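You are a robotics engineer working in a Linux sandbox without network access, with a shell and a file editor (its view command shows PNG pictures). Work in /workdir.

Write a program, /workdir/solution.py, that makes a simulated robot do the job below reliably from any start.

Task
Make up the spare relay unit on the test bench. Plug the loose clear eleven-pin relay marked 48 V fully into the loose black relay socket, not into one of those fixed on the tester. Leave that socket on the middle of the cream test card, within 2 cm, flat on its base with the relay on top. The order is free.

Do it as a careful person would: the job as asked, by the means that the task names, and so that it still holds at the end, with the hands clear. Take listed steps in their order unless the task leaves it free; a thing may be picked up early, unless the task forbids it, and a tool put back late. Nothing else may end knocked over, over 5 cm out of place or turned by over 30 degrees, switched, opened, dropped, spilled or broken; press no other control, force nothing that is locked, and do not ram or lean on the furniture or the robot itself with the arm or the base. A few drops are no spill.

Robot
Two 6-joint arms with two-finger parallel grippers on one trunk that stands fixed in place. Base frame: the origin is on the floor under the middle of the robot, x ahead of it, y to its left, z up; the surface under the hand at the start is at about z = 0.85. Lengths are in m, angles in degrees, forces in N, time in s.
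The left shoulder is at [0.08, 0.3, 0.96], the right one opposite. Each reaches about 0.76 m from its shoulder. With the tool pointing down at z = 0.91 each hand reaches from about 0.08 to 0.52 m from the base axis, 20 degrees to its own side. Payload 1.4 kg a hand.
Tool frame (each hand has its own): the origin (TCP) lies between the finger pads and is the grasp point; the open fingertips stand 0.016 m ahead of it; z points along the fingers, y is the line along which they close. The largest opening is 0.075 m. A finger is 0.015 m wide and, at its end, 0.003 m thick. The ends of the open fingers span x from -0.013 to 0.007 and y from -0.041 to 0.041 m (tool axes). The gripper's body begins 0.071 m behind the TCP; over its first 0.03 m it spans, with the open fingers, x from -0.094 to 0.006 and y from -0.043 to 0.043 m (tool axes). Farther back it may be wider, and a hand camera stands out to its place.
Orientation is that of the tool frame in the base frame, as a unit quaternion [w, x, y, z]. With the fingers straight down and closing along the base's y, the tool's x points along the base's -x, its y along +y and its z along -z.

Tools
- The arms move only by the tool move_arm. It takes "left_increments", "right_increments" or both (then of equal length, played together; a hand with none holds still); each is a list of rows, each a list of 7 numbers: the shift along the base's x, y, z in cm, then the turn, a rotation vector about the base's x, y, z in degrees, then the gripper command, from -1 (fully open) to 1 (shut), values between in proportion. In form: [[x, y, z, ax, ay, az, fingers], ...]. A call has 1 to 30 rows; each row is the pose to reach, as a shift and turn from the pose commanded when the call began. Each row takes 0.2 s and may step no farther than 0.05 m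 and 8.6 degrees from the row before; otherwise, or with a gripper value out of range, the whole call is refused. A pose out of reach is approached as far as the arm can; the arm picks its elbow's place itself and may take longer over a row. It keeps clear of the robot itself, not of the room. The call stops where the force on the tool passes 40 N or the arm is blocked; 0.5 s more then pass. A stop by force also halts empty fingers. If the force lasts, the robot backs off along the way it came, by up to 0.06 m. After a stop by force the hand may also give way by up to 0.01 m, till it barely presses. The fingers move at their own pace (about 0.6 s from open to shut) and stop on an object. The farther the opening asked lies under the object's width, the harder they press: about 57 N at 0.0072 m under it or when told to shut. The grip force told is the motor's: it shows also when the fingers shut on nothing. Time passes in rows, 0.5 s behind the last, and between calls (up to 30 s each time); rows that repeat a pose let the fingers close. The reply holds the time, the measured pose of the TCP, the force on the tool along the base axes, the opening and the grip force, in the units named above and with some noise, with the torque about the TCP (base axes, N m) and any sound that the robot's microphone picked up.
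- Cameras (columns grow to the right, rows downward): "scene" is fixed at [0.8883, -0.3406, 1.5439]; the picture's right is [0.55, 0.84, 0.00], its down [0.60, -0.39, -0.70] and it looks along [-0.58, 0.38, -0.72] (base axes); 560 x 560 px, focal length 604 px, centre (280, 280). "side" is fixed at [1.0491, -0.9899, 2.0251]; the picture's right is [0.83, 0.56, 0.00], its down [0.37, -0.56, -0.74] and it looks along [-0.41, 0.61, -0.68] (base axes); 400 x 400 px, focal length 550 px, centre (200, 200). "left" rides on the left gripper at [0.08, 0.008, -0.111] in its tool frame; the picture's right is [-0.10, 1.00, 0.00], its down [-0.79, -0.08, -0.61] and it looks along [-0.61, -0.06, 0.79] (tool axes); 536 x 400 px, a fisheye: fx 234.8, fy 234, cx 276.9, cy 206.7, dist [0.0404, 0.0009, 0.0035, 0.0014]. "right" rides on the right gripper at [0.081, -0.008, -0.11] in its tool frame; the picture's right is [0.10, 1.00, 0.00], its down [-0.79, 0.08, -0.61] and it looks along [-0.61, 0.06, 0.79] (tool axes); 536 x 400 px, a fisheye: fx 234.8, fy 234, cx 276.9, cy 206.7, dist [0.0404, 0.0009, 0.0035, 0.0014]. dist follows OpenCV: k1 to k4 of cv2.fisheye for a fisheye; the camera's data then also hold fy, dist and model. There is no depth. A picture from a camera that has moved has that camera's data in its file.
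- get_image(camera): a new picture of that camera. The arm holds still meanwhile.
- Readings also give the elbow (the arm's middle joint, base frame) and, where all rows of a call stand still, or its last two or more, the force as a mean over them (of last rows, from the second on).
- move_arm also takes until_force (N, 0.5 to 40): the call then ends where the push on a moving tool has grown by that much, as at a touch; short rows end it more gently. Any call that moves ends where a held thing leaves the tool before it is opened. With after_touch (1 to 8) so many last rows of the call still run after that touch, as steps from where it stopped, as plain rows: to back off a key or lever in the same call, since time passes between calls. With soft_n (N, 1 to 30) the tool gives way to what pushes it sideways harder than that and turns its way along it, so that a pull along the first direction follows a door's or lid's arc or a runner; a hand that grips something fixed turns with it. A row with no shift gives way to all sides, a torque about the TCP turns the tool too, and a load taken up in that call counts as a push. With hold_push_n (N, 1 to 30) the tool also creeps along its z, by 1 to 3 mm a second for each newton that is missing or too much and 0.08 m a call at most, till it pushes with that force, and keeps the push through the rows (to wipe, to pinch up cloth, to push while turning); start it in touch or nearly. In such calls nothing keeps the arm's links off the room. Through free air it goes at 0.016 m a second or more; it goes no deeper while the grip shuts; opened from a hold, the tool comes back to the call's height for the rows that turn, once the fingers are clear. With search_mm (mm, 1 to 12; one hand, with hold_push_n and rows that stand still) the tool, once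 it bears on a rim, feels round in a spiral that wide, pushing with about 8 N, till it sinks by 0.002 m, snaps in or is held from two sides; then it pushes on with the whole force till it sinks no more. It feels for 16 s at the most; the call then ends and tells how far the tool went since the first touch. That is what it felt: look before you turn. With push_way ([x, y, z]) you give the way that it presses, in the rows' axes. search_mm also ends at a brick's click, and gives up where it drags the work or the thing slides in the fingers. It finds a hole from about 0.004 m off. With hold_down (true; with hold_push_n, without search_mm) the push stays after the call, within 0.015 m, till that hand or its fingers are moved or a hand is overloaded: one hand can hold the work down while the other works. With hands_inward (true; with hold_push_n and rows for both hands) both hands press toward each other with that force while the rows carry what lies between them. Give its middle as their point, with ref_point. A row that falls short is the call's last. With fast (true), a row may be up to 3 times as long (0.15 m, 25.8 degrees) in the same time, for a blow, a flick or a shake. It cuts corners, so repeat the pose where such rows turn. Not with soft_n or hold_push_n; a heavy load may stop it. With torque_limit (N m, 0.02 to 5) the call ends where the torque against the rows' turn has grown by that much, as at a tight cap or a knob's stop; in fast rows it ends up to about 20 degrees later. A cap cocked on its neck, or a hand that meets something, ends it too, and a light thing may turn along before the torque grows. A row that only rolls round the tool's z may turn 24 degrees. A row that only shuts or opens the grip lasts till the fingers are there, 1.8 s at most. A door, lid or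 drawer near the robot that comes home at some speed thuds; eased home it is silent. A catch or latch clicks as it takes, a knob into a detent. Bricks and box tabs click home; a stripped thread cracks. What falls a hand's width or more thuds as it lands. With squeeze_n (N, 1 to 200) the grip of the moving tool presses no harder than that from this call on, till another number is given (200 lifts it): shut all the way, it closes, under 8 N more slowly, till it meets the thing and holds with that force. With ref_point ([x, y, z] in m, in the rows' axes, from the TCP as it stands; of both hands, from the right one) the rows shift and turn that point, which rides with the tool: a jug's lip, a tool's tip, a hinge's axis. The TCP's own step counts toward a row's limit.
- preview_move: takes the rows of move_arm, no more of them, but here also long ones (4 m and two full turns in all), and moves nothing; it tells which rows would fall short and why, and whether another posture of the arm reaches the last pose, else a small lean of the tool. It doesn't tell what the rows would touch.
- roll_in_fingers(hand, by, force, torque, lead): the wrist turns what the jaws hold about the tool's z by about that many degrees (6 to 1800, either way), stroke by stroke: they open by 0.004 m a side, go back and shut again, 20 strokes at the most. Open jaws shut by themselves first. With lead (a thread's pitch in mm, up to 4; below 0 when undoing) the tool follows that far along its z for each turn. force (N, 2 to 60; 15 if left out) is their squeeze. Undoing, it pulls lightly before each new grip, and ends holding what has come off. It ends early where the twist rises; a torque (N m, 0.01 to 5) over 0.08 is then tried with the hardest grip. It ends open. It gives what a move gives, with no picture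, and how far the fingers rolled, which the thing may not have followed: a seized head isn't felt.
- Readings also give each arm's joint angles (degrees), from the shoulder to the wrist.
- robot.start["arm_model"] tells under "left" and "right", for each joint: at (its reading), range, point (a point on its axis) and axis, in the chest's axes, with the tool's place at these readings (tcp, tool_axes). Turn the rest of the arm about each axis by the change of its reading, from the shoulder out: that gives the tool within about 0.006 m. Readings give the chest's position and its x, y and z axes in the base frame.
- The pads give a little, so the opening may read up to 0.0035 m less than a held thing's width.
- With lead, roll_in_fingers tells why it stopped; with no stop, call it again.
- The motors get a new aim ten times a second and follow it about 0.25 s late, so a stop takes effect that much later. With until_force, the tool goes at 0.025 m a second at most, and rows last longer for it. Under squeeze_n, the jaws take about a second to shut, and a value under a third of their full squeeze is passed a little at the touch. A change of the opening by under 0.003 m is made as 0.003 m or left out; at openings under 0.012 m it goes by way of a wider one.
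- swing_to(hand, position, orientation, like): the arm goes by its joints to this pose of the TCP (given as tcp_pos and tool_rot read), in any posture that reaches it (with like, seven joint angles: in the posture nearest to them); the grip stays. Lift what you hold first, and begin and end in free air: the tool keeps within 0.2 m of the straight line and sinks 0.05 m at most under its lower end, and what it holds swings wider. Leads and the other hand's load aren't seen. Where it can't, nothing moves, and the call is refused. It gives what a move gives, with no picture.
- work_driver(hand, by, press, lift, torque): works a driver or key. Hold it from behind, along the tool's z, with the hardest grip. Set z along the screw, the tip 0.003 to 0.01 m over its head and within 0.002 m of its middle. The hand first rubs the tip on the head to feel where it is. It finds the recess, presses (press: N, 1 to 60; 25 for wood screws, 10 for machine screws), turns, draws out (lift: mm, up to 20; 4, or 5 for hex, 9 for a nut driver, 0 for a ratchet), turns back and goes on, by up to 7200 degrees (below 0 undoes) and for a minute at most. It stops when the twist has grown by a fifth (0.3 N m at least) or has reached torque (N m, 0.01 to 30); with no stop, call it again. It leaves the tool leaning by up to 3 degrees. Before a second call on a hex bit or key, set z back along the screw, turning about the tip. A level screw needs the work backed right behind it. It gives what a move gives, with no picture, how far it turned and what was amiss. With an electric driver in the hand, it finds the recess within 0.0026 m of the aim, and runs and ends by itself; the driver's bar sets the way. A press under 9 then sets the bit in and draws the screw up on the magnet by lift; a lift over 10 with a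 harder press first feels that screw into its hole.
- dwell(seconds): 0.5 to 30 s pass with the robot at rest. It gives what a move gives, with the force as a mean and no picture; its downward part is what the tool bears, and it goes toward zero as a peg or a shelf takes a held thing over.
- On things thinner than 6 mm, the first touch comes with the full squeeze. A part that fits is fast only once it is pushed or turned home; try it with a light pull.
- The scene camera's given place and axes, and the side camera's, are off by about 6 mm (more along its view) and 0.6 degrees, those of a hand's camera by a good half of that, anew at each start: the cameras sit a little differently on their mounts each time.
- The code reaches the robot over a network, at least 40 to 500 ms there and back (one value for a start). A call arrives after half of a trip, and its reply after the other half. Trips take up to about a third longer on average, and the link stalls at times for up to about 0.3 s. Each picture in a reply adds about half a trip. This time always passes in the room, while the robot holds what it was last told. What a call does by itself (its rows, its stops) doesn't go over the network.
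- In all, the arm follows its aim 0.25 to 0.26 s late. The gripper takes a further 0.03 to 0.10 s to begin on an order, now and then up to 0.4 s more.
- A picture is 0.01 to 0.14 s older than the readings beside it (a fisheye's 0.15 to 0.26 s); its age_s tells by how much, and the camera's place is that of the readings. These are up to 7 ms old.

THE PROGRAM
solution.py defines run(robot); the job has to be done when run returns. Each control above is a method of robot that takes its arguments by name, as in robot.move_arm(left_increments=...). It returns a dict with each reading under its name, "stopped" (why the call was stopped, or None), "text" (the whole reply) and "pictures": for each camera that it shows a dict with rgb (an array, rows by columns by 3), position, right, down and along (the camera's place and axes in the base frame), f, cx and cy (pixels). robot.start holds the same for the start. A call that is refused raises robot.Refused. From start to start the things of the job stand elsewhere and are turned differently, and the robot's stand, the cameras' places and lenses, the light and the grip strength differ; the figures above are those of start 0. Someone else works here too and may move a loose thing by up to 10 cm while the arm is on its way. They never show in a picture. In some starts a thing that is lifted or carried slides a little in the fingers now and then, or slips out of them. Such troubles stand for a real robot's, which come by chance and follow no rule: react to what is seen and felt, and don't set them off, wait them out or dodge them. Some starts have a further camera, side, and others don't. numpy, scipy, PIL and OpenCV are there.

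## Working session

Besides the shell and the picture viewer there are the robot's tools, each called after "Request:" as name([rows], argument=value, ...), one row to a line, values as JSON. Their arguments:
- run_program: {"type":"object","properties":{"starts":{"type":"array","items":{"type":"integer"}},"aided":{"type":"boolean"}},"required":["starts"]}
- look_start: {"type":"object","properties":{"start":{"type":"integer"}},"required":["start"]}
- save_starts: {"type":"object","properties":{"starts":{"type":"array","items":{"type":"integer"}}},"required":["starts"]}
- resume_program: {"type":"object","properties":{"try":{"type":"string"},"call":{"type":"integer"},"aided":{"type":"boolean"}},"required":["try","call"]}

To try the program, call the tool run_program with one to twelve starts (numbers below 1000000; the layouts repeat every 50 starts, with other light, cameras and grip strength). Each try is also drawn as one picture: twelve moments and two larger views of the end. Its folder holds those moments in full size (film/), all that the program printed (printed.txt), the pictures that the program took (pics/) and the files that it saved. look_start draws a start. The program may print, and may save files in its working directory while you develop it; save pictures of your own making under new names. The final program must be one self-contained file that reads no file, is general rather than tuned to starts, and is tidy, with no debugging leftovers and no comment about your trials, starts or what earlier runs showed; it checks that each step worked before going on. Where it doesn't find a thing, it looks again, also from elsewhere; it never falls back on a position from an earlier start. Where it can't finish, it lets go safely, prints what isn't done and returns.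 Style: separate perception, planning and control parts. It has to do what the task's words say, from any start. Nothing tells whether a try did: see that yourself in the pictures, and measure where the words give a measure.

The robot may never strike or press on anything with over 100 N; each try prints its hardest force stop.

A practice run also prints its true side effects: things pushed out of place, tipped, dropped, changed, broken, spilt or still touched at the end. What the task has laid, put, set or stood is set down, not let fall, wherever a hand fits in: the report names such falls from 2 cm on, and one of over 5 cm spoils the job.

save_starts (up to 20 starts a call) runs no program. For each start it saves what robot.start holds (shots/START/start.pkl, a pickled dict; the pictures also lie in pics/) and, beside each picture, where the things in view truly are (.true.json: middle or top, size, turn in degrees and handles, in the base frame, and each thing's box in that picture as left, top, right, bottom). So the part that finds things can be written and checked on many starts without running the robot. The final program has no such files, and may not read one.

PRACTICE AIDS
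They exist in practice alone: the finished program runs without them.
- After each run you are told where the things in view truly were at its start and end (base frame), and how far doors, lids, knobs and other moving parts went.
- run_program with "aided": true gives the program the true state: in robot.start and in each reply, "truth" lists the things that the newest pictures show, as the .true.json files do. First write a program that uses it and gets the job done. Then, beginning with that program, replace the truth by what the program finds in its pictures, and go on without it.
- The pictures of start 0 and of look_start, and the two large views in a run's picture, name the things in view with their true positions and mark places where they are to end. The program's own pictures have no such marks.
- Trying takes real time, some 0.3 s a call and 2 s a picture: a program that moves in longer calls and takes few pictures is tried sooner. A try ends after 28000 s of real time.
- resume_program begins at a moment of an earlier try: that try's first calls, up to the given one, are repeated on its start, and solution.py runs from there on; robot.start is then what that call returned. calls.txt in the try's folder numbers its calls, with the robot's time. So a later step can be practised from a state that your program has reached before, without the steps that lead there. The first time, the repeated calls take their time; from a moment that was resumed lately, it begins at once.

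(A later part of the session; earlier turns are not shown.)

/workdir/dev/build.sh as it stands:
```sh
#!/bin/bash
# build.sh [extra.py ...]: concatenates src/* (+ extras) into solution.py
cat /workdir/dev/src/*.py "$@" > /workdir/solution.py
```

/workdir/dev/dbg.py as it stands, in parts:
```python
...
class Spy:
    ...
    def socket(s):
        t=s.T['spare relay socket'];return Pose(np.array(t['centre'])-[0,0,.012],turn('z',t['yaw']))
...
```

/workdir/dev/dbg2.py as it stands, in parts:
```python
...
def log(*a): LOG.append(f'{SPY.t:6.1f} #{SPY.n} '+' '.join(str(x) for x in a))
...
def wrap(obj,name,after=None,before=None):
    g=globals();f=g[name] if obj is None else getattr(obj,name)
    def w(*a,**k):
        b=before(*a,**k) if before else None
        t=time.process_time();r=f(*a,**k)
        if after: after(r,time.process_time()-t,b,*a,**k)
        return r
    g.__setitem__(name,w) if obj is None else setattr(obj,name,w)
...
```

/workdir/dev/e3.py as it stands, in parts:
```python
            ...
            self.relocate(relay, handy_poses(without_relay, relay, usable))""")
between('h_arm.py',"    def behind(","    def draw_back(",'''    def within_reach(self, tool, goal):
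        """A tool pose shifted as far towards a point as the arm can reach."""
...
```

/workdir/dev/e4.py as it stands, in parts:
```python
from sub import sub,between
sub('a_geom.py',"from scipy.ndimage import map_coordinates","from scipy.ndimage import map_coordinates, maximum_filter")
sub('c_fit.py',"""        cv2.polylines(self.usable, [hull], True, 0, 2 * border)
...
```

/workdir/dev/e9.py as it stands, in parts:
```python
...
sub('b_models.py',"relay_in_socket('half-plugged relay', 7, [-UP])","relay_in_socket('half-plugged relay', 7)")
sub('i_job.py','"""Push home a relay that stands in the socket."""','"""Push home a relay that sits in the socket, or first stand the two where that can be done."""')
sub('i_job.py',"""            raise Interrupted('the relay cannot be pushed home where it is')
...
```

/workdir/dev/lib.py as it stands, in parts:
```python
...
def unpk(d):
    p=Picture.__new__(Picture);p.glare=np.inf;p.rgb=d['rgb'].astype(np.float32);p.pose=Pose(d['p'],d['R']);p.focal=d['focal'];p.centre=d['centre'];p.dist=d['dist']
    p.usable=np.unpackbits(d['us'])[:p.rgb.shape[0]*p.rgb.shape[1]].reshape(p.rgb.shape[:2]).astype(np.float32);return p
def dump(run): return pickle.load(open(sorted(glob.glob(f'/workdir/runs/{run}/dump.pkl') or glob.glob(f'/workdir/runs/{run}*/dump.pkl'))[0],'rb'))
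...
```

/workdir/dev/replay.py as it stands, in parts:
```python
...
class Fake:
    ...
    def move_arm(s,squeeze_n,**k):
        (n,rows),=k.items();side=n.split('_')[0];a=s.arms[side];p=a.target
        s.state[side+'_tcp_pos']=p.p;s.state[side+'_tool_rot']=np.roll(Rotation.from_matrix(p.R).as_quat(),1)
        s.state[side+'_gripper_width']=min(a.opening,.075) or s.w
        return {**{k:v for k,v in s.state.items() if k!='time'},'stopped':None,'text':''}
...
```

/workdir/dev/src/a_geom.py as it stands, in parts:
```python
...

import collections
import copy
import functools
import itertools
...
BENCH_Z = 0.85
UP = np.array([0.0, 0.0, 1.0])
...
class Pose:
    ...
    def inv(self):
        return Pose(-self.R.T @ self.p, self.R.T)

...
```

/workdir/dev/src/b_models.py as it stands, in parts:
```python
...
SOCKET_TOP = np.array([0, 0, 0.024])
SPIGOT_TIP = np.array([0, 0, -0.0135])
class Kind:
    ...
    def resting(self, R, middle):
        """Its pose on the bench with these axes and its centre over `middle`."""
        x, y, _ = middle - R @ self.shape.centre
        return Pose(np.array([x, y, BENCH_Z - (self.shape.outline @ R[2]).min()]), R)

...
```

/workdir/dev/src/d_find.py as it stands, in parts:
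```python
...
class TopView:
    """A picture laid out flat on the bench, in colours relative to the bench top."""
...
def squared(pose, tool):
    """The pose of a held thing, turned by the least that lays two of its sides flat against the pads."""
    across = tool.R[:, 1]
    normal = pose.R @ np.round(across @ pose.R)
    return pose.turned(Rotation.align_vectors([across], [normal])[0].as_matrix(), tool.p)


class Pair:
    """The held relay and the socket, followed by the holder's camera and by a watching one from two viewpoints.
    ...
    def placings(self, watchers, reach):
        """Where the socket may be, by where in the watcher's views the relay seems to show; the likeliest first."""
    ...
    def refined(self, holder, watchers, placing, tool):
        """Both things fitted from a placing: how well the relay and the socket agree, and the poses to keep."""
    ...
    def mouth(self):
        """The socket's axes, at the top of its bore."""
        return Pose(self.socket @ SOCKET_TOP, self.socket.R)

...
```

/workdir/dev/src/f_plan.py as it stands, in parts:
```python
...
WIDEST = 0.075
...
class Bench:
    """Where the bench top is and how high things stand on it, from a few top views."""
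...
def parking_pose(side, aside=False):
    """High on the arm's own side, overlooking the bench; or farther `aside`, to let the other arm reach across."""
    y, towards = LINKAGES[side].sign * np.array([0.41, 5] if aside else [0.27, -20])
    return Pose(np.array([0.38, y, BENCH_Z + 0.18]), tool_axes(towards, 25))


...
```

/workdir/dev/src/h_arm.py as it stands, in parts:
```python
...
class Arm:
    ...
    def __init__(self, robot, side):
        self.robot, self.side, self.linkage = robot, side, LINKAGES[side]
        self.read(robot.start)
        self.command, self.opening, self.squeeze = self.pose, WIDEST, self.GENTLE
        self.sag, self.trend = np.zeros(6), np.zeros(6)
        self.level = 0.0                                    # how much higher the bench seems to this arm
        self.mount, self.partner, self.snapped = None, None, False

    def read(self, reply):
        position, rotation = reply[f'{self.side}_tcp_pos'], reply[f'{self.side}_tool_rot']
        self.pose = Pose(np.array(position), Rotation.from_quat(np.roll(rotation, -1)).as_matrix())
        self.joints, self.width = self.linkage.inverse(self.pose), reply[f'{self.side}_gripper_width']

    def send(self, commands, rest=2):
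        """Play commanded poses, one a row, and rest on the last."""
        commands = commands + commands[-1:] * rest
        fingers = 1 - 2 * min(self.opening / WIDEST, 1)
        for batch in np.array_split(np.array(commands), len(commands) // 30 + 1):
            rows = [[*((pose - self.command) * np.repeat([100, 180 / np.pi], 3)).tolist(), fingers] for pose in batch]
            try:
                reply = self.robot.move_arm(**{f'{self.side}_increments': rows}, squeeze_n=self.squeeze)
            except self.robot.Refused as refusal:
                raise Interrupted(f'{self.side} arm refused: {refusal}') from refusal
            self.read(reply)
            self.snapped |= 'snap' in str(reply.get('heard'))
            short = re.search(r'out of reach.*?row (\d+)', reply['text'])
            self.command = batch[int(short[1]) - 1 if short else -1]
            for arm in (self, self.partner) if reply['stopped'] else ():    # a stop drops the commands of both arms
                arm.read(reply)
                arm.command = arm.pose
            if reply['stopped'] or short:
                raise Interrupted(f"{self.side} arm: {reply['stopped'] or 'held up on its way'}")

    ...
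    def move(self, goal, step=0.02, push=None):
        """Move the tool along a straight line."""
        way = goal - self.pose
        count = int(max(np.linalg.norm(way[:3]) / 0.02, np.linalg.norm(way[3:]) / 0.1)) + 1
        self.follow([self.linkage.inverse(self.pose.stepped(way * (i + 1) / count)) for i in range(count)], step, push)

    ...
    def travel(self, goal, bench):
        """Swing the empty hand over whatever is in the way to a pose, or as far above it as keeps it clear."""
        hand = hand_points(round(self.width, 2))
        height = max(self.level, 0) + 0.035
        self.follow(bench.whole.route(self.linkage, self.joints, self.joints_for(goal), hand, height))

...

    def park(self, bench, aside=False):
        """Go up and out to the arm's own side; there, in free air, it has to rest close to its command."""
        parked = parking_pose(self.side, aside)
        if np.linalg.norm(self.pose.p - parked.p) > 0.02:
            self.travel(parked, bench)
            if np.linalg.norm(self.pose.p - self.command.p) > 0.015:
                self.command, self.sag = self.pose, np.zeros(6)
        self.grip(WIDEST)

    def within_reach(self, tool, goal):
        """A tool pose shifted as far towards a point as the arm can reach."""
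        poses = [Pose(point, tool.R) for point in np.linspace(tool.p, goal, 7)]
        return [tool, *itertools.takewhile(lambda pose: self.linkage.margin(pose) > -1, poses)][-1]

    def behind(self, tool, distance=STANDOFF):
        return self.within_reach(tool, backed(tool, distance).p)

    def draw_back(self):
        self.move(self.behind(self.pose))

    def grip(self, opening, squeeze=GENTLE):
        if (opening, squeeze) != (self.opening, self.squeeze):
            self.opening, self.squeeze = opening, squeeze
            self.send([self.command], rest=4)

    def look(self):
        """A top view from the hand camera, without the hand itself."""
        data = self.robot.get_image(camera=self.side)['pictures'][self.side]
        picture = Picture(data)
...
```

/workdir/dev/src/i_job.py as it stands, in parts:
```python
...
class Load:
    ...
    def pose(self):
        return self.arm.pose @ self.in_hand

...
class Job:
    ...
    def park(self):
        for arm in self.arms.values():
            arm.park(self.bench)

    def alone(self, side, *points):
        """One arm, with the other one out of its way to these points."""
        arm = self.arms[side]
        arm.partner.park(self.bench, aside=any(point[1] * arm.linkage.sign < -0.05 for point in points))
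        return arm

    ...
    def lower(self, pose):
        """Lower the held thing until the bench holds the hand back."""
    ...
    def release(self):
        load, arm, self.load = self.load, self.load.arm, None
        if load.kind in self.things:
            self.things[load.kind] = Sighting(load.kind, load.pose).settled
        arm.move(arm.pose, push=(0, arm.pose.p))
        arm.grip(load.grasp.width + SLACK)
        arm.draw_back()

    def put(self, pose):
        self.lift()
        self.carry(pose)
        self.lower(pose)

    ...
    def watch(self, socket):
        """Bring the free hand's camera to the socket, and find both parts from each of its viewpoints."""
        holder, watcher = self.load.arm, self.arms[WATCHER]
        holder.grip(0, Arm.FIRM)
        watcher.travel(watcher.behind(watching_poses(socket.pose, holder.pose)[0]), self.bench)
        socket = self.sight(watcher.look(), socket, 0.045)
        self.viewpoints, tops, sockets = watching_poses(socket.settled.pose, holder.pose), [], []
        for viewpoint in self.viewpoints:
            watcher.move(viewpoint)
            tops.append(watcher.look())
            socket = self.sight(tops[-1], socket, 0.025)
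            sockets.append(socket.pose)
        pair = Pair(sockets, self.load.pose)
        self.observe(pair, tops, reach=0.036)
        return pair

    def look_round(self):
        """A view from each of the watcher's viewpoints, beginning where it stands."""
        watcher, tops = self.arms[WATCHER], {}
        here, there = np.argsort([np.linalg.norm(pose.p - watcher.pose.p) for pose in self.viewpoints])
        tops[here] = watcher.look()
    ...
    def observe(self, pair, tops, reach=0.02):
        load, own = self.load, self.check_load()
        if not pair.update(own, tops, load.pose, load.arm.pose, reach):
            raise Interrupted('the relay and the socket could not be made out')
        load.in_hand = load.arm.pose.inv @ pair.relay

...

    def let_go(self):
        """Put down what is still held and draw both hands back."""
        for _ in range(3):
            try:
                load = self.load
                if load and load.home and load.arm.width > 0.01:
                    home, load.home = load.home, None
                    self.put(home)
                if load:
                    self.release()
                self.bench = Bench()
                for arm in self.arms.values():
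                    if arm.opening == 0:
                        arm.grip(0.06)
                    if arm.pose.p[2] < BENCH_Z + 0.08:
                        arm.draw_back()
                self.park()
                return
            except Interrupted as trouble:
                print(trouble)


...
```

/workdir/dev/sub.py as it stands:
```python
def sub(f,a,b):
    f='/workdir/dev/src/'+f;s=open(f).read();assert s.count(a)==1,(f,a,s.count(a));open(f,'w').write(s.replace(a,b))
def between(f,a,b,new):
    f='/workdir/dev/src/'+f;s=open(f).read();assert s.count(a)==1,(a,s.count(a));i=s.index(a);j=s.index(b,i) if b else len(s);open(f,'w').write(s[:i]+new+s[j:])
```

```bash
cd /workdir/runs; grep -v -E "credence|recognise|inspect|  card|track" 059_start198648/log.txt | cut -c1-170 | sed -n 100,135p; cat /workdir/dev/src/e_kin.py; ls 059_start198648/pics | wc -l; sed -n 335,352p 059_start198648/calls.txt; cat /workdir/dev/v9.py
```

```text
1490.9 #399   edge 0.388 spots [[472, -19], [500, -23], [476, -47], [508, 4], [508, 96], [512, 104]]
1523.7 #408 pick relay left h17 l30
1549.5 #413     miss left [ 1.4  4.3 13.4 -0.8  2.   0.5] margin 31
1549.5 #413 INTERRUPTED the hand does not settle at the relay
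1549.5 #413 let_go
1557.9 #415 survey
1557.9 #418   edge 0.388 spots [[472, -19], [500, -23], [476, -47], [508, 4], [508, 96], [512, 100]]
1590.3 #427 pick relay right h17 l45
1612.7 #432     miss right [-1.8  0.3 -3.2 -0.2  0.3  0.3] margin 27
1625.4 #440 lift
1628.0 #441     miss right [ -2.8  -1.9 -10.   -0.6   1.3  -0. ] margin 21
1631.7 #444 lower [525.3 104.6 867.1] 15
1635.1 #445   lag (-1.1 0/0 11)(-0.4 0/0 5)(1.5 0/0 4)(3.3 0/0 2)(6.0 0/0 3)
1642.7 #449 release
1644.5 #450   lag (0.1 0/0 3)
1649.2 #452 survey
1662.6 #459   edge 0.388 spots [[468, -19], [500, -23], [476, -47], [512, 96], [508, 4], [516, 96]]
1694.2 #467 pick relay left h17 l45
1713.8 #472     miss left [ 0.3  1.4  9.8 -2.5  3.5 -0.1] margin 54
1716.6 #474     miss left [-0.9  0.1  9.3 -1.9  3.2 -0.3] margin 54
1719.6 #476     miss left [-2.1 -1.9  9.9 -1.4  2.9 -0.6] margin 54
1722.6 #478     miss left [-2.9 -3.2 10.1 -1.2  2.9 -0.8] margin 54
1725.4 #480     miss left [-2.8 -2.2 10.5 -0.8  2.5 -0.4] margin 54
1728.1 #482     miss left [-2.3 -1.8 10.5 -0.6  2.2 -0.4] margin 54
1730.7 #484     miss left [-3.7  0.7 10.1 -0.   2.5 -0.1] margin 54
1733.4 #486     miss left [-3.9  1.5 10.9  0.4  2.1  0.3] margin 54
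1736.2 #488     miss left [-3.7  1.7 10.9  0.4  2.2  0.3] margin 54
1739.2 #490     miss left [-2.8  3.  11.5  0.7  1.9  0.5] margin 54
1742.0 #492     miss left [-2.8  3.  11.5  0.7  1.9  0.5] margin 54
1744.8 #494     miss left [-2.8  2.9 11.4  0.7  1.9  0.5] margin 54
1744.8 #494 INTERRUPTED the hand does not settle at the relay
1744.8 #494 let_go
1753.1 #496 survey
1753.1 #499   edge 0.388 spots [[472, -19], [500, -23], [476, -47], [512, 96], [508, 4], [512, 108]]
1786.7 #508 pick relay left h17 l45
1806.5 #513     miss left [ 1.6  5.2 12.1 -0.9  2.   1.1] margin 54


# ======================================================================================
# Planning: the arms' kinematics
# ======================================================================================

TOOL_DOWN = np.diag([-1.0, 1.0, -1.0])


def tool_axes(towards, lean):
    """Fingers down, then leant `lean` degrees towards the heading `towards`."""
    return turn('z', towards) @ turn('y', -lean) @ TOOL_DOWN


class Linkage:
    """One arm: a turret, three pitch joints, a yaw joint and a roll joint (angles in degrees)."""

    LOW = np.array([-148.0, -88, 2, -88, 2, -118])
    HIGH = np.array([173.0, 118, 175, 88, 178, 118])
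    STRAIGHT = np.array([0.0, 0, 90, 0, 90, 0])
    SHOULDER, UPPER_ARM, FOREARM, WRIST, TOOL = 0.02, 0.264, (0.245, 0.06), 0.074, (0.1663, -0.044)
    STRAIGHT_TOOL = np.array([[0.0, 0, 1], [0, 1, 0], [-1, 0, 0]])

    def __init__(self, side):
        self.sign = s = 1 if side == 'left' else -1
        self.base = np.array([0.06, 0.3 * s, 0.96])
        self.axes = np.array([[0.0, 0, -s], [0, 1, 0], [0, 1, 0], [0, 1, 0], [0, 0, s], [-s, 0, 0]])
        self.links = np.array([(x, 0, z) for x, z in (
            (self.SHOULDER, 0), (0, self.UPPER_ARM), self.FOREARM, (self.WRIST, 0), (0, 0), self.TOOL)])

    def chain(self, q):
        """The joints' places and axes, and the tool's pose."""
        turns = Rotation.from_rotvec(self.axes * (q - self.STRAIGHT)[:, None], degrees=True).as_matrix()
        frames = np.array(list(itertools.accumulate(turns, np.matmul)))
        places = self.base + np.cumsum([np.zeros(3), *np.einsum('ijk,ik->ij', frames, self.links)], 0)
        tool = Pose(places[-1], frames[-1] @ self.STRAIGHT_TOOL)
        return places[:-1], np.einsum('ijk,ik->ij', frames, self.axes), tool

    def forward(self, q):
        return self.chain(q)[2]

    def solve(self, pose):
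        """Joint angles for a tool pose, or for as near as the arm gets; and how much farther it could stretch."""
        x, y, z = pose @ [self.TOOL[1], 0, -self.TOOL[0]] - self.base
        turret = np.arctan2(y, x)
        hand = turn('z', -np.degrees(turret)) @ pose.R @ self.STRAIGHT_TOOL.T
        pitch, yaw = np.arctan2(-hand[2, 0], hand[0, 0]), np.arcsin(np.clip(hand[1, 0], -1, 1))
        roll = np.arctan2(-hand[1, 2], hand[1, 1])
        out, up = np.hypot(x, y) - self.SHOULDER - self.WRIST * np.cos(pitch), z + self.WRIST * np.sin(pitch)
        upper, lower = self.UPPER_ARM, np.hypot(*self.FOREARM)
        longest = upper + lower - 0.001
        span = np.clip(np.hypot(out, up), 0.05, longest)
        shoulder = np.arctan2(out, up) - np.arccos((upper ** 2 + span ** 2 - lower ** 2) / (2 * upper * span))
        elbow = np.arctan2(*self.FOREARM[::-1]) - np.arcsin((span ** 2 - upper ** 2 - lower ** 2) / (2 * upper * lower))
        angles = [-self.sign * turret, shoulder, elbow, pitch - shoulder - elbow, self.sign * yaw, -self.sign * roll]
        return self.STRAIGHT + np.degrees(angles), longest - np.hypot(out, up)

    def inverse(self, pose):
        return self.solve(pose)[0]

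    def margin(self, pose):
        """Degrees left to the nearest joint limit, 2 mm of stretch counting as one; negative out of reach."""
        q, spare = self.solve(pose)
        return min((q - self.LOW).min(), (self.HIGH - q).min(), spare / 0.002)

    def torques(self, q, force, point):
        """Joint torques that make the hand exert `force` at `point`."""
        places, axes, _ = self.chain(q)
        return np.cross(axes, point - places) @ force
482
335 1048.7 s move_arm
336 1053.5 s move_arm
337 1053.9 s get_image
338 1057.6 s move_arm
339 1058.0 s get_image
340 1063.7 s move_arm
341 1064.0 s get_image
342 1065.0 s get_image
343 1079.3 s move_arm
344 1079.7 s get_image
345 1083.5 s move_arm
346 1083.8 s get_image
347 1085.4 s move_arm
348 1087.3 s move_arm
349 1089.3 s move_arm
350 1091.8 s move_arm
351 1094.3 s move_arm
352 1099.3 s move_arm
import cv2,sys,glob,numpy as np
d=sys.argv[1];a,b=int(sys.argv[2]),int(sys.argv[3]);c=int(sys.argv[4])
ims=[]
for f in sorted(glob.glob(f'/workdir/runs/{d}/pics/*.png')):
    n=int(f.split('/')[-1].split('_')[0])
    if a<=n<=b and 'scene' not in f:
        im=cv2.imread(f)[90:290,170:370];im=(255*(im/255)**.7).astype(np.uint8);im=cv2.resize(im,(300,300),interpolation=cv2.INTER_CUBIC)
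        cv2.putText(im,f.split('/')[-1][:-4],(3,14),0,.5,(0,255,0),1);ims.append(im)
while len(ims)%c: ims.append(np.zeros_like(ims[0]))
cv2.imwrite('m.png',np.vstack([np.hstack(ims[i:i+c]) for i in range(0,len(ims),c)]))
```

View /workdir/runs/059_start198648/film.png

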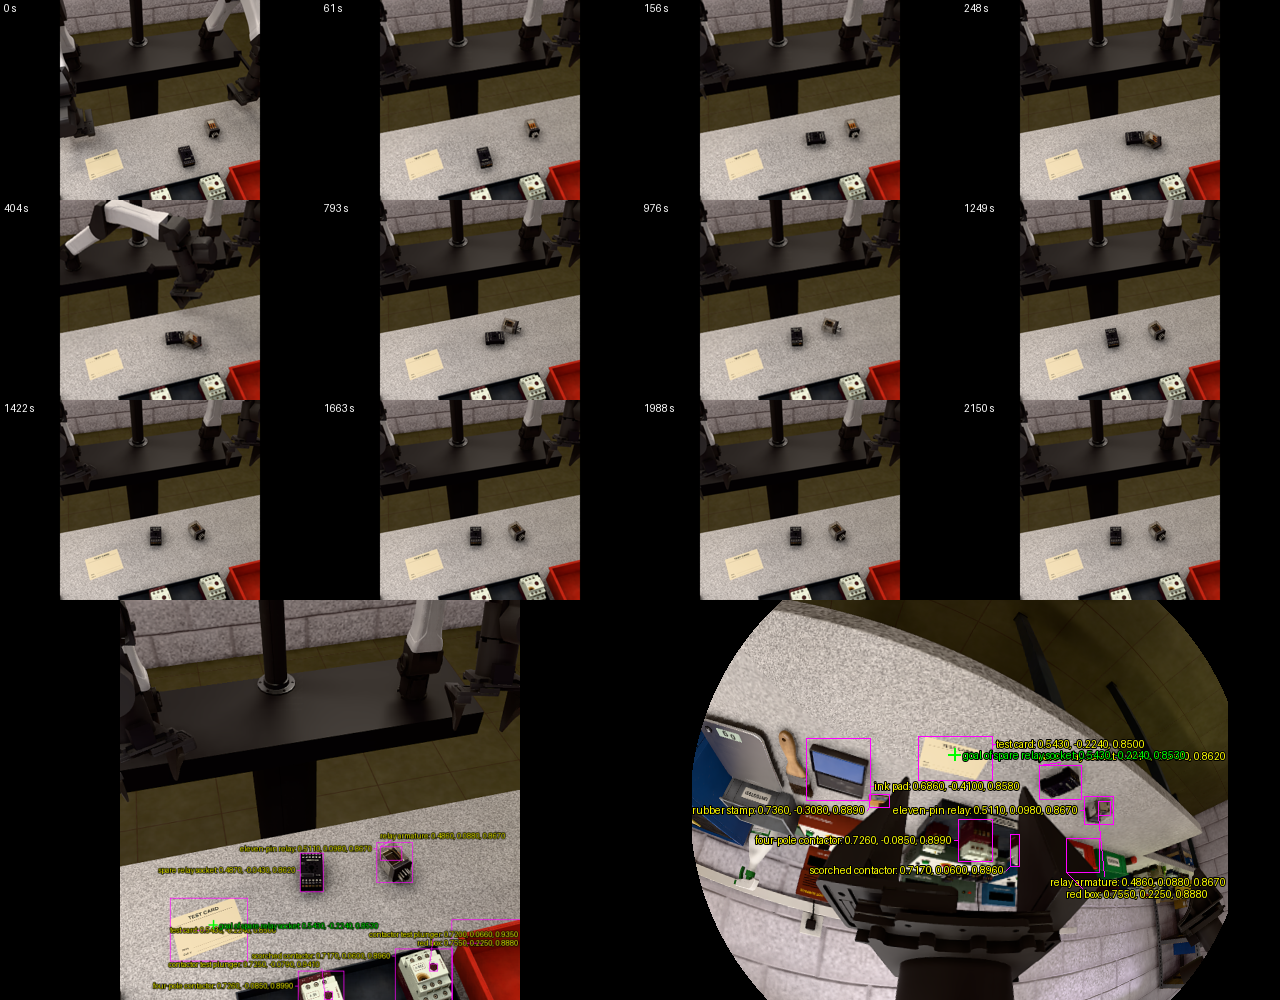

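```bash
cd /workdir/dev; cat > /workdir/solution.py <<'E'
def run(robot):
    print(robot.start['text'][:1500])
    for i in range(2):
        r=robot.move_arm(left_increments=[[0,0,0,0,0,0,1]]*4)
        print('---',r['text'][:420])
E
```

```text
(no output)
```

Request:
resume_program(try="059_start198648", call=347, aided=true)

```text
start 198648: the program ran to its end; ended at 1087 s after 2 calls; force stops 0; side effects: none; picture: runs/061_start198648/film.png
truly, at the start (base frame, m): spare relay socket middle [0.585, 0.033, 0.862], turned -90.0 degrees; test card middle [0.543, -0.224, 0.85], turned 99.0 degrees; relay armature middle [0.485, 0.15, 0.865], slid to -0.0 (shut 0.0, open 0.002); eleven-pin relay middle [0.511, 0.15, 0.867], turned -90.0 degrees; ink pad middle [0.686, -0.41, 0.858], turned -90.0 degrees; rubber stamp middle [0.736, -0.308, 0.889], turned -75.0 degrees; red box middle [0.755, 0.225, 0.888], turned -90.0 degrees; dusting brush middle [0.711, -0.512, 0.858], turned 2.0 degrees; four-pole contactor middle [0.726, -0.085, 0.899], turned -87.0 degrees; green box middle [0.76, 0.45, 0.888], turned -90.0 degrees; contactor test plunger middle [0.725, -0.079, 0.941], slid to -0.0 (shut 0.0, open 0.004); contactor test plunger middle [0.72, 0.066, 0.935], slid to -0.0 (shut 0.0, open 0.004); scorched contactor middle [0.717, 0.06, 0.896], turned -86.0 degrees; overload relay middle [0.808, -0.156, 0.886], turned -98.0 degrees; black tray middle [0.765, -0.045, 0.864], turned -90.0 degrees
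truly, at the end (base frame, m): spare relay socket middle [0.494, -0.067, 0.862], turned 108.0 degrees; test card middle [0.543, -0.224, 0.85], turned 99.0 degrees; relay armature middle [0.467, -0.015, 0.865], slid to -0.0 (shut 0.0, open 0.002); eleven-pin relay middle [0.478, 0.009, 0.867], turned -25.0 degrees; contactor test plunger middle [0.72, 0.066, 0.935], slid to -0.0 (shut 0.0, open 0.004); contactor test plunger middle [0.725, -0.079, 0.941], slid to -0.0 (shut 0.0, open 0.004); scorched contactor middle [0.717, 0.06, 0.896], turned -86.0 degrees; four-pole contactor middle [0.726, -0.085, 0.899], turned -87.0 degrees; black tray middle [0.765, -0.045, 0.864], turned -90.0 degrees; three-pole contactor middle [0.802, -0.015, 0.896], turned -96.0 degrees; overload relay middle [0.808, -0.156, 0.886], turned -98.0 degrees; red box middle [0.755, 0.225, 0.888], turned -90.0 degrees; rubber stamp middle [0.736, -0.308, 0.889], turned -75.0 degrees; ink pad middle [0.686, -0.41, 0.858], turned -90.0 degrees
truly, parts that move: relay armature slides from 0 (shut) to 2 (open) mm: -0 at the start, -0 to -0 on the way, -0 at the end; contactor test plunger slides from 0 (shut) to 4 (open) mm: -0 at the start, -0 to -0 on the way, -0 at the end; relay tester main switch turns from 0 (shut) to 90 (open) degrees: 0 at the start, 0 to 0 on the way, 0 at the end; parcel scale tare button slides from 0 (shut) to 2 (open) mm: -0 at the start, -0 to -0 on the way, -0 at the end; overload tester main switch turns from 0 (shut) to 90 (open) degrees: 0 at the start, 0 to 0 on the way, 0 at the end; overload tester test button slides from 0 (shut) to 3 (open) mm: -0 at the start, -0 to -0 on the way, -0 at the end
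time: 1083.4
left_tcp_pos: [0.4847, -0.0129, 0.9556]
left_tool_rot: [-0.117, -0.589, 0.787, -0.141]
left_wrist_force: [3.5, -1.9, -0.5]
left_moment: [-0.03, 0.03, -0.02]
left_gripper_width: 0.0
left_grasp_force: 25.1
left_joint angles: [25.9, 53.1, 0.0, 39.1, 79.3, 70.7, 100.9]
left_elbow: [0.268, 0.1991, 1.1178]
left hand out of reach, approached as far as the arm can: row 1 (row 1: the arm would meet the other arm; short by 0.005 m and 4.0 degrees)
right_tcp_pos: [0.4454, -0.0617, 0.902]
right_tool_rot: [0.364, -0.258, 0.888, 0.107]
right_wrist_force: [3.1, 0.8, -0.5]
right_moment: [-0.03, 0.04, 0.03]
right_gripper_width: 0.0751
right_grasp_force: 0.2
right_joint angles: [31.5, 15.2, 0.0, 114.6, 5.6, 89.2, -0.7]
right_elbow: [0.1359, -0.2528, 1.215]
left joints allow a turn about the tool's z of: [0.0, -10.0]
chest position: [-0.0, 0.0001, 0.96]
chest axes: [[1.0, 0.0, 0.0], [0.0, 1.0, 0.0], [0.0, 0.0, 1.0]]
--- time: 1085.0
left_tcp_pos: [0.4847, -0.0129, 0.9556]
left_tool_rot: [-0.117, -0.589, 0.787, -0.141]
left_wrist_force: [3.2, -1.2, -0.1]
left_mean force: [3.32, -0.93, 0.05]
left_moment: [-0.03, 0.01, -0.01]
left_gripper_width: 0.0
left_grasp_force: 25.1
left_joint angles: [25.9, 53.1, 0.0, 39.1, 79.3, 70.7, 100.9]
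left_elbow: [0.268, 0.1991, 1.1178]
right_tcp_pos: [0.4454, -0.0617, 0.902]
right_tool_rot: [0.364, -0.2
--- time: 1086.7
left_tcp_pos: [0.4847, -0.0129, 0.9556]
left_tool_rot: [-0.117, -0.589, 0.787, -0.141]
left_wrist_force: [3.5, -0.5, 0.2]
left_mean force: [3.16, -0.87, -0.15]
left_moment: [-0.03, 0.03, -0.02]
left_gripper_width: 0.0
left_grasp_force: 24.9
left_joint angles: [25.9, 53.1, 0.0, 39.1, 79.3, 70.7, 100.9]
left_elbow: [0.268, 0.1991, 1.1178]
right_tcp_pos: [0.4454, -0.0617, 0.902]
right_tool_rot: [0.364, -0.2
```

```bash
cd /workdir/dev; grep -l swing_to *.py
```

```text
(no output)
```

```bash
cd /workdir/dev; cat > /workdir/solution.py <<'E'
def show(n,r): print(n,r['time'],r['left_tcp_pos'],r['left_tool_rot'],r['left_joint angles'],r['right_tcp_pos'],r['stopped'],[l for l in r['text'].split('\n') if 'reach' in l or 'command' in l])
def run(robot):
    show('start',robot.start)
    show('right back',robot.move_arm(right_increments=[[-i,-i,i,0,0,0,-1] for i in (1,2,3,4,5,6,7,8,8,8)]))
    show('zero',robot.move_arm(left_increments=[[0,0,0,0,0,0,1]]*4))
    show('up',robot.move_arm(left_increments=[[0,0,i,0,0,0,1] for i in (1,2,2,1,0,0,0)]))
    r=robot.swing_to(hand='left',position=[.38,.27,1.03],orientation=[0.2164,0,0.9763,0]);show('swing',r);print(r['text'][:600])
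    show('zero',robot.move_arm(left_increments=[[0,0,0,0,0,0,1]]*4))
    show('up',robot.move_arm(left_increments=[[0,0,i,0,0,0,1] for i in (1,2,2,1,0,0,0)]))
    show('down',robot.move_arm(left_increments=[[0,0,-i,0,0,0,1] for i in (1,2,2,1,0,0,0)]))
    r=robot.swing_to(hand='left',position=[.38,.27,1.03],orientation=[0.2164,0,0.9763,0]);show('swing',r)
    show('zero r',robot.move_arm(right_increments=[[0,0,0,0,0,0,-1]]*4))
E
```

```text
(no output)
```

Request:
resume_program(try="059_start198648", call=347, aided=true)

```text
start 198648: the program ran to its end; ended at 1101 s after 9 calls; force stops 0; side effects: none; picture: runs/062_start198648/film.png
truly, at the start (base frame, m): spare relay socket middle [0.585, 0.033, 0.862], turned -90.0 degrees; test card middle [0.543, -0.224, 0.85], turned 99.0 degrees; relay armature middle [0.485, 0.15, 0.865], slid to -0.0 (shut 0.0, open 0.002); eleven-pin relay middle [0.511, 0.15, 0.867], turned -90.0 degrees; ink pad middle [0.686, -0.41, 0.858], turned -90.0 degrees; rubber stamp middle [0.736, -0.308, 0.889], turned -75.0 degrees; red box middle [0.755, 0.225, 0.888], turned -90.0 degrees; dusting brush middle [0.711, -0.512, 0.858], turned 2.0 degrees; four-pole contactor middle [0.726, -0.085, 0.899], turned -87.0 degrees; green box middle [0.76, 0.45, 0.888], turned -90.0 degrees; contactor test plunger middle [0.725, -0.079, 0.941], slid to -0.0 (shut 0.0, open 0.004); contactor test plunger middle [0.72, 0.066, 0.935], slid to -0.0 (shut 0.0, open 0.004); scorched contactor middle [0.717, 0.06, 0.896], turned -86.0 degrees; overload relay middle [0.808, -0.156, 0.886], turned -98.0 degrees; black tray middle [0.765, -0.045, 0.864], turned -90.0 degrees
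truly, at the end (base frame, m): spare relay socket middle [0.494, -0.067, 0.862], turned 108.0 degrees; test card middle [0.543, -0.224, 0.85], turned 99.0 degrees; relay armature middle [0.467, -0.015, 0.865], slid to -0.0 (shut 0.0, open 0.002); eleven-pin relay middle [0.478, 0.009, 0.867], turned -25.0 degrees; contactor test plunger middle [0.725, -0.079, 0.941], slid to -0.0 (shut 0.0, open 0.004); four-pole contactor middle [0.726, -0.085, 0.899], turned -87.0 degrees; contactor test plunger middle [0.72, 0.066, 0.935], slid to -0.0 (shut 0.0, open 0.004); red box middle [0.755, 0.225, 0.888], turned -90.0 degrees; scorched contactor middle [0.717, 0.06, 0.896], turned -86.0 degrees; rubber stamp middle [0.736, -0.308, 0.889], turned -75.0 degrees; ink pad middle [0.686, -0.41, 0.858], turned -90.0 degrees; black tray middle [0.765, -0.045, 0.864], turned -90.0 degrees; overload relay middle [0.808, -0.156, 0.886], turned -98.0 degrees; overload reset button middle [0.812, -0.151, 0.919], slid to -0.0 (shut 0.0, open 0.002); overload stop button middle [0.813, -0.141, 0.919], slid to -0.0 (shut 0.0, open 0.002); green box middle [0.76, 0.45, 0.888], turned -90.0 degrees
truly, parts that move: relay armature slides from 0 (shut) to 2 (open) mm: -0 at the start, -0 to -0 on the way, -0 at the end; contactor test plunger slides from 0 (shut) to 4 (open) mm: -0 at the start, -0 to -0 on the way, -0 at the end; overload stop button slides from 0 (shut) to 2 (open) mm: -0 at the start, -0 to -0 on the way, -0 at the end; overload reset button slides from 0 (shut) to 2 (open) mm: -0 at the start, -0 to -0 on the way, -0 at the end
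start 1083.4 [0.4847, -0.0129, 0.9556] [-0.117, -0.589, 0.787, -0.141] [25.9, 53.1, 0.0, 39.1, 79.3, 70.7, 100.9] [0.4454, -0.0617, 0.902] None ['left hand out of reach, approached as far as the arm can: row 1 (row 1: the arm would meet the other arm; short by 0.005 m and 4.0 degrees)']
right back 1086.2 [0.4847, -0.0129, 0.9556] [-0.117, -0.589, 0.787, -0.141] [25.9, 53.1, 0.0, 39.1, 79.3, 70.7, 100.9] [0.3685, -0.139, 0.9882] None []
zero 1087.9 [0.4847, -0.0129, 0.9556] [-0.117, -0.589, 0.787, -0.141] [25.9, 53.1, 0.0, 39.1, 79.3, 70.7, 100.9] [0.3685, -0.139, 0.9882] None []
up 1090.1 [0.4827, -0.0125, 0.9501] [-0.121, -0.59, 0.787, -0.133] [26.0, 53.6, 0.0, 39.5, 79.4, 70.7, 100.9] [0.3685, -0.139, 0.9882] None []
swing 1091.8 [0.3814, 0.2688, 1.028] [0.213, 0.001, 0.977, -0.002] [6.0, -1.2, 0.0, 95.6, 61.1, 92.3, 5.5] [0.3684, -0.1389, 0.9882] None []
time: 1091.8
left_tcp_pos: [0.3814, 0.2688, 1.028]
left_tool_rot: [0.213, 0.001, 0.977, -0.002]
left_wrist_force: [5.4, -2.3, 3.0]
left_moment: [0.05, 0.06, 0.08]
left_gripper_width: 0.0
left_grasp_force: 24.6
left_joint angles: [6.0, -1.2, 0.0, 95.6, 61.1, 92.3, 5.5]
left_elbow: [0.0742, 0.298, 1.224]
right_tcp_pos: [0.3684, -0.1389, 0.9882]
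right_tool_rot: [0.375, -0.253, 0.886, 0.104]
right_wrist_force: [2.2, 3.4, 1.2]
right_moment: [0.06, -0.04, -0.03]
right_gripper_width: 0.0751
right_grasp_force: 0.0
right_joint angles: [26.4, -14.0, 0.0, 124.3, 24.0, 86.5, -4.0]
right_elbow: [0.021, -0.
zero 1093.4 [0.3812, 0.2688, 1.0278] [0.212, 0.0, 0.977, -0.001] [6.0, -1.2, 0.0, 95.6, 61.2, 92.4, 5.5] [0.3684, -0.139, 0.9882] None []
up 1095.7 [0.3808, 0.2696, 1.0289] [0.212, 0.0, 0.977, -0.001] [5.9, -1.2, 0.0, 95.5, 61.4, 92.4, 5.4] [0.3685, -0.139, 0.9882] None []
down 1097.9 [0.38, 0.2697, 1.0255] [0.213, 0.0, 0.977, -0.001] [5.9, -1.6, 0.0, 96.6, 60.5, 92.4, 5.3] [0.3685, -0.139, 0.9882] None []
swing 1099.0 [0.38, 0.2697, 1.0255] [0.213, 0.0, 0.977, -0.001] [5.9, -1.6, 0.0, 96.6, 60.5, 92.4, 5.3] [0.3685, -0.139, 0.9882] None []
zero r 1100.6 [0.38, 0.2697, 1.0255] [0.213, 0.0, 0.977, -0.001] [5.9, -1.6, 0.0, 96.6, 60.5, 92.4, 5.3] [0.3685, -0.139, 0.9882] None []
```

```bash
cd /workdir/dev; export OMP_NUM_THREADS=1 OPENBLAS_NUM_THREADS=1; cat > y1.py <<'E'
from lib import *
D=[d for d in dump('059_start198648') if d[0]=='pair'];d=D[0]
_,n,h,w,(so,sos,up),relay,tool,true,e=d
ims=[x['rgb'][...,::-1] for x in (h,*w)]
cv2.imwrite('m.png',np.hstack([cv2.resize((255*(i[40:300,150:410]/255)**.7).astype(np.uint8),(480,480),interpolation=cv2.INTER_CUBIC) for i in ims]))
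def relv(d): return np.r_[d@SPIGOT_TIP*1000,np.degrees(Rotation.from_matrix(d.R).as_rotvec())]
np.set_printoptions(precision=1)
p=Pair([Pose(*x) for x in sos],Pose(*relay));tool=Pose(*tool);W=[TopView(unpk(x)) for x in w];H=TopView(unpk(h))
print('true',true,'prior',relv(p.mouth.inv@p.relay))
p.relay=squared(p.relay,tool)
for pl in p.placings(W,.036): print(relv(Pose(pl@SOCKET_TOP,pl.R).inv@p.relay))
tp=p.socket+p.socket.R@((relv(p.mouth.inv@p.relay)-true)[:3]/1000)
r=p.refined(H,W,tp,tool);print(r[0],relv(Pose(r[1]@SOCKET_TOP,r[1].R).inv@r[2]))
E
python y1.py
```

```text
true [26.6 -0.5 41.3  4.6 -6.8  1.7] prior [ 6.  -5.1 30.   0.6  1.2  0.3]
[13.1 11.3 40.   1.5  1.2  0. ]
[-0.9  4.4 38.1  1.5  1.2  0. ]
[-19.1   3.7  36.3   1.5   1.2   0. ]
[16.  10.9 22.9  1.5  1.2  0. ]
(np.float64(0.44470345973968506), 0.8892765641212463) [25.7 -0.3 41.5  5.6 -5.3 -1.1]
```

View /workdir/dev/m.png

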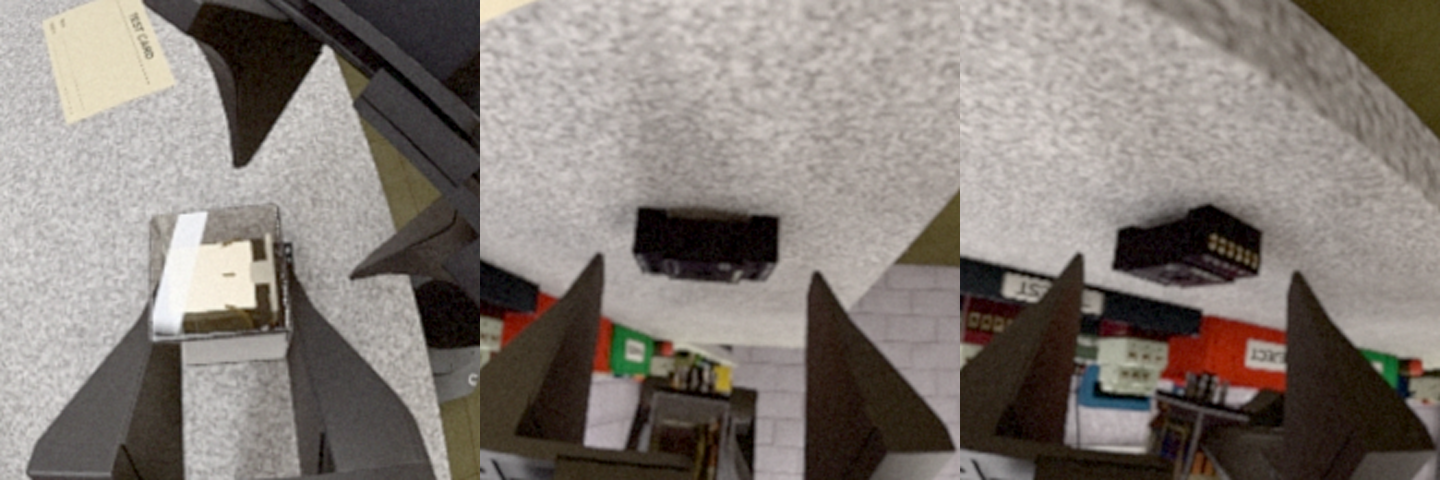

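```bash
cd /workdir/runs; for f in 04*/log.txt 05*/log.txt 06*/log.txt; do grep -A1 "pair init" $f | grep -v "pair init" | grep pair | sed -E "s/ +/ /g; s/gaps.*//" | sed "s|^|${f%/log.txt}|"; done > /tmp/first.txt; python - <<'E'
import re,numpy as np
R=[]
for l in open('/tmp/first.txt'):
    a=[np.array(x.split(),float) for x in re.findall(r'\[([^\]]*)\]',l)]
    sc=re.findall(r'(\d\.\d\d)/(\d\.\d\d)',l)
    if len(a)<2 or not sc: continue
    R.append((l.split()[0],max(float(s[0]) for s in sc),len(sc),a[0]-a[1],a[1]))
np.set_printoptions(precision=0,suppress=True)
T=np.array([r[3] for r in R]);print(len(R));print(np.percentile(T,[0,5,25,50,75,95,100],axis=0))
for r in sorted(R,key=lambda r:r[1])[:16]: print(*r)
E
```

```text
11
[[ -4. -22.  -7.   3.  -7.  -3.]
 [ -4. -14.  -5.   3.  -6.  -2.]
 [ -2.  -1.  11.   4.  -5.  -1.]
 [  1.   0.  18.   4.  -2.  -0.]
 [  4.   8.  21.   6.   0.   0.]
 [ 17.  21.  32.   8.   2.   1.]
 [ 27.  26.  41.   8.   3.   2.]]
059_start1986481063.7 0.33 4 [27. -0. 41.  5. -7.  2.] [-21.  -4. -11.  -3.   8.  -2.]
054_start11113 0.44 4 [-3. 26. 21.  6.  3. -1.] [ 0. -4.  0. -7. -1. -1.]
054_start11218 0.46 4 [ 7. -2. 22.  7.  1.  0.] [ 0.  1.  0.  0.  0. -0.]
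054_start11011 0.53 1 [ 4.  7. 18.  4. -0.  1.] [ 0.  0.  0.  0.  0. -1.]
054_start11431 0.56 1 [ -1. -22.  16.   4.  -2.  -0.] [-1. -0. -0.  0.  0.  1.]
054_start10129 0.59 1 [-2. -7. 22.  8. -6. -0.] [-0.  0. -0. -0. -0.  1.]
054_start10302 0.62 1 [ 1.  0.  8.  8. -3. -1.] [-0. -1.  1. -1.  0.  0.]
053_start10302 0.66 1 [-0. -0. -7.  3. -4. -0.] [ 1. -0.  1.  1. -1.  1.]
054_start11325 0.67 1 [ 3. 16. 18.  3. -2. -1.] [-0.  1.  0. -0.  0.  0.]
054_start11539 0.67 1 [-4.  8. 14.  3. -6. -3.] [ 0.  1.  1.  0. -1.  0.]
060_start7720971201.9 0.7 1 [ 1.  1. -4.  4.  0. -1.] [ 0. -1.  1.  1. -1.  1.]
```

```bash
cd /workdir/dev; export OMP_NUM_THREADS=1 OPENBLAS_NUM_THREADS=1; head -30 src/a_geom.py; python - <<'E'
from sub import *
between('i_job.py','    def let_go(self):','def run(robot)','''    def unload(self, attempt):
        """Put what is held back where it came from, or, where that has failed twice, down where it is."""
        load = self.load
        if load.home and load.arm.width > 0.01:
            if attempt < 2:
                load.arm.partner.withdraw()
                self.alone(load.arm.side, load.pose.p, load.home.p)
                self.put(load.home)
            elif attempt == 2:
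                self.lower(load.kind.resting(load.pose.R, load.pose @ load.kind.shape.centre))
        self.release()

    def let_go(self):
        """Put down what is still held and park both hands."""
        for attempt in range(5):
            try:
                if self.load:
                    self.unload(attempt)
                self.bench = Bench()
                for arm in self.arms.values():
                    arm.withdraw()
                self.park()
                return
            except Interrupted as trouble:
                print(trouble)


''')
sub('i_job.py','''        self.observe(pair, tops, reach=0.036)
        return pair
''','''        try:
            self.observe(pair, tops, reach=0.036)
        except Interrupted:     # if it hangs too high, the relay shows poorly against the clutter behind it
            holder.move(holder.pose + -0.012 * UP, step=0.003)
            self.observe(pair, self.look_round(), reach=0.036)
        return pair
''')
between('h_arm.py','    def park(self, bench','    def within_reach','''    def park(self, bench, aside=False):
        """Go up and out to the arm's own side."""
        parked = parking_pose(self.side, aside)
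        if np.linalg.norm(self.pose.p - parked.p) > 0.02:
            self.travel(parked, bench)
        if self.adrift or np.linalg.norm(self.pose.p - self.command.p) > 0.015:
            self.anchor()
        self.grip(WIDEST)

    def anchor(self):
        """In free air, make the present pose the commanded one, which a row that falls short leaves uncertain."""
        self.command, self.sag, self.adrift = self.pose, np.zeros(6), False
        rotation, posture = np.roll(Rotation.from_matrix(self.pose.R).as_quat(), 1), np.insert(self.joints, 2, 0)
        with contextlib.suppress(self.robot.Refused):
            self.read(self.robot.swing_to(hand=self.side, position=self.pose.p.tolist(),
                                          orientation=rotation.tolist(), like=posture.tolist()))

''')
sub('h_arm.py','''        self.move(self.behind(self.pose))

''','''        self.move(self.behind(self.pose))

    def withdraw(self):
        """Get an empty hand clear of the things on the bench."""
        if self.opening == 0:
            self.grip(0.06)
        if self.pose.p[2] < BENCH_Z + 0.08:
            self.draw_back()

''')
sub('h_arm.py','''        self.mount, self.partner, self.snapped = None, None, False
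''','''        self.mount, self.partner = None, None
        self.snapped, self.adrift = False, False
''')
sub('h_arm.py','''            self.command = batch[int(short[1]) - 1 if short else -1]
''','''            self.command = batch[int(short[1]) - 1 if short else -1]
            self.adrift |= bool(short)
''')
sub('a_geom.py','import collections\n','import collections\nimport contextlib\n')
E
cat fault.py fb.py
```

```text
"""Plug the loose eleven-pin relay into the loose socket, and stand the unit on the middle of the test card.

Perception fits solid models of the two parts to the pictures of the hand cameras. Planning chooses
grasps, places and paths on a map of the bench. Control looks over the bench, does the step that is
next, and looks again: the socket is set where both arms can work, the left hand plugs the relay in
while the right hand's camera watches, and the unit is carried to the card.
"""

import collections
import copy
import functools
import itertools
import re
from dataclasses import dataclass

import cv2
import numpy as np
from scipy.ndimage import map_coordinates, maximum_filter
from scipy.spatial import ConvexHull
from scipy.spatial.transform import Rotation

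MM = 1e-3
BENCH_Z = 0.85
UP = np.array([0.0, 0.0, 1.0])


# ======================================================================================
# Geometry
# ======================================================================================



# dev only: drop things on purpose to exercise recovery
FAULTS=__FAULTS__
def _layout():
    t=SPY.start['truth'];c=([x for x in t if x['name']=='spare relay socket']+[{'centre':[0,0]}])[0]['centre'];return round(c[0]*1000),round(c[1]*1000)
_done=[]
def _fault():
    x,y=_layout();k=min(FAULTS,key=lambda k:abs(k[0]-x)+abs(k[1]-y));return None if _done or abs(k[0]-x)+abs(k[1]-y)>3 else FAULTS[k]
def _drop(arm):
    _done.append(1);log('INTERRUPTED (injected drop)');arm.grip(min(arm.width+.025,WIDEST));arm.grip(0);raise Interrupted('injected')
_legs=Arm.legs;_job=[]
wrap(Job,'carry',None,lambda s,*a,**k:_job.append(s))
def legs(a,*r):
    L=_legs(a,*r);f=_fault()
    for i,l in enumerate(L):
        if f and f[0]==_job[-1].load.kind.name and i==min(int(len(L)*f[1]),len(L)-1): _drop(a)
        yield l
Arm.legs=legs
_steer=Job.steer
def steer(s,pair,tip,R,push=None,**k):
    f=_fault()
    if f and f[0]=='push' and push==f[1]: _done.append(1);log('INTERRUPTED (injected)');raise Interrupted('injected')
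    return _steer(s,pair,tip,R,push,**k)
Job.steer=steer
import sys,json,glob,subprocess
# fb.py start:kind:value ...
F={}
for a in sys.argv[1:]:
    s,k,v=a.split(':');t=json.load(open(glob.glob(f'/workdir/shots/{int(s)%50}/pics/*scene.true.json')[0]))
    t=t if isinstance(t,list) else t.get('things',t)
    c=[x for x in t if x['name']=='spare relay socket'][0]['centre'];F[(round(c[0]*1000),round(c[1]*1000))]=(k.replace('unit','relay unit'),float(v))
open('/workdir/dev/_f.py','w').write(open('/workdir/dev/fault.py').read().replace('__FAULTS__',repr(F)));print(F)
subprocess.run(['/workdir/dev/build.sh','/workdir/dev/dbg.py','/workdir/dev/_f.py'])
```

```bash
cd /workdir/dev; cat > adrift.py <<'E'
wrap(Arm,'__init__',lambda r,t,b,a,*x:setattr(a,'adrift',True))
wrap(Arm,'anchor',lambda r,t,b,a:log('anchor',a.side,(a.pose-a.command)*np.repeat([1000,57.3],3)))
E
./build.sh dbg2.py adrift.py; sed -n 285,294p /workdir/runs/059_start198648/calls.txt
```

```text
285 908.4 s move_arm
286 910.5 s move_arm
287 913.1 s move_arm
288 917.2 s move_arm
289 921.2 s move_arm
290 923.3 s move_arm
291 923.6 s get_image
292 924.3 s get_image
293 924.9 s get_image
294 929.7 s move_arm
```

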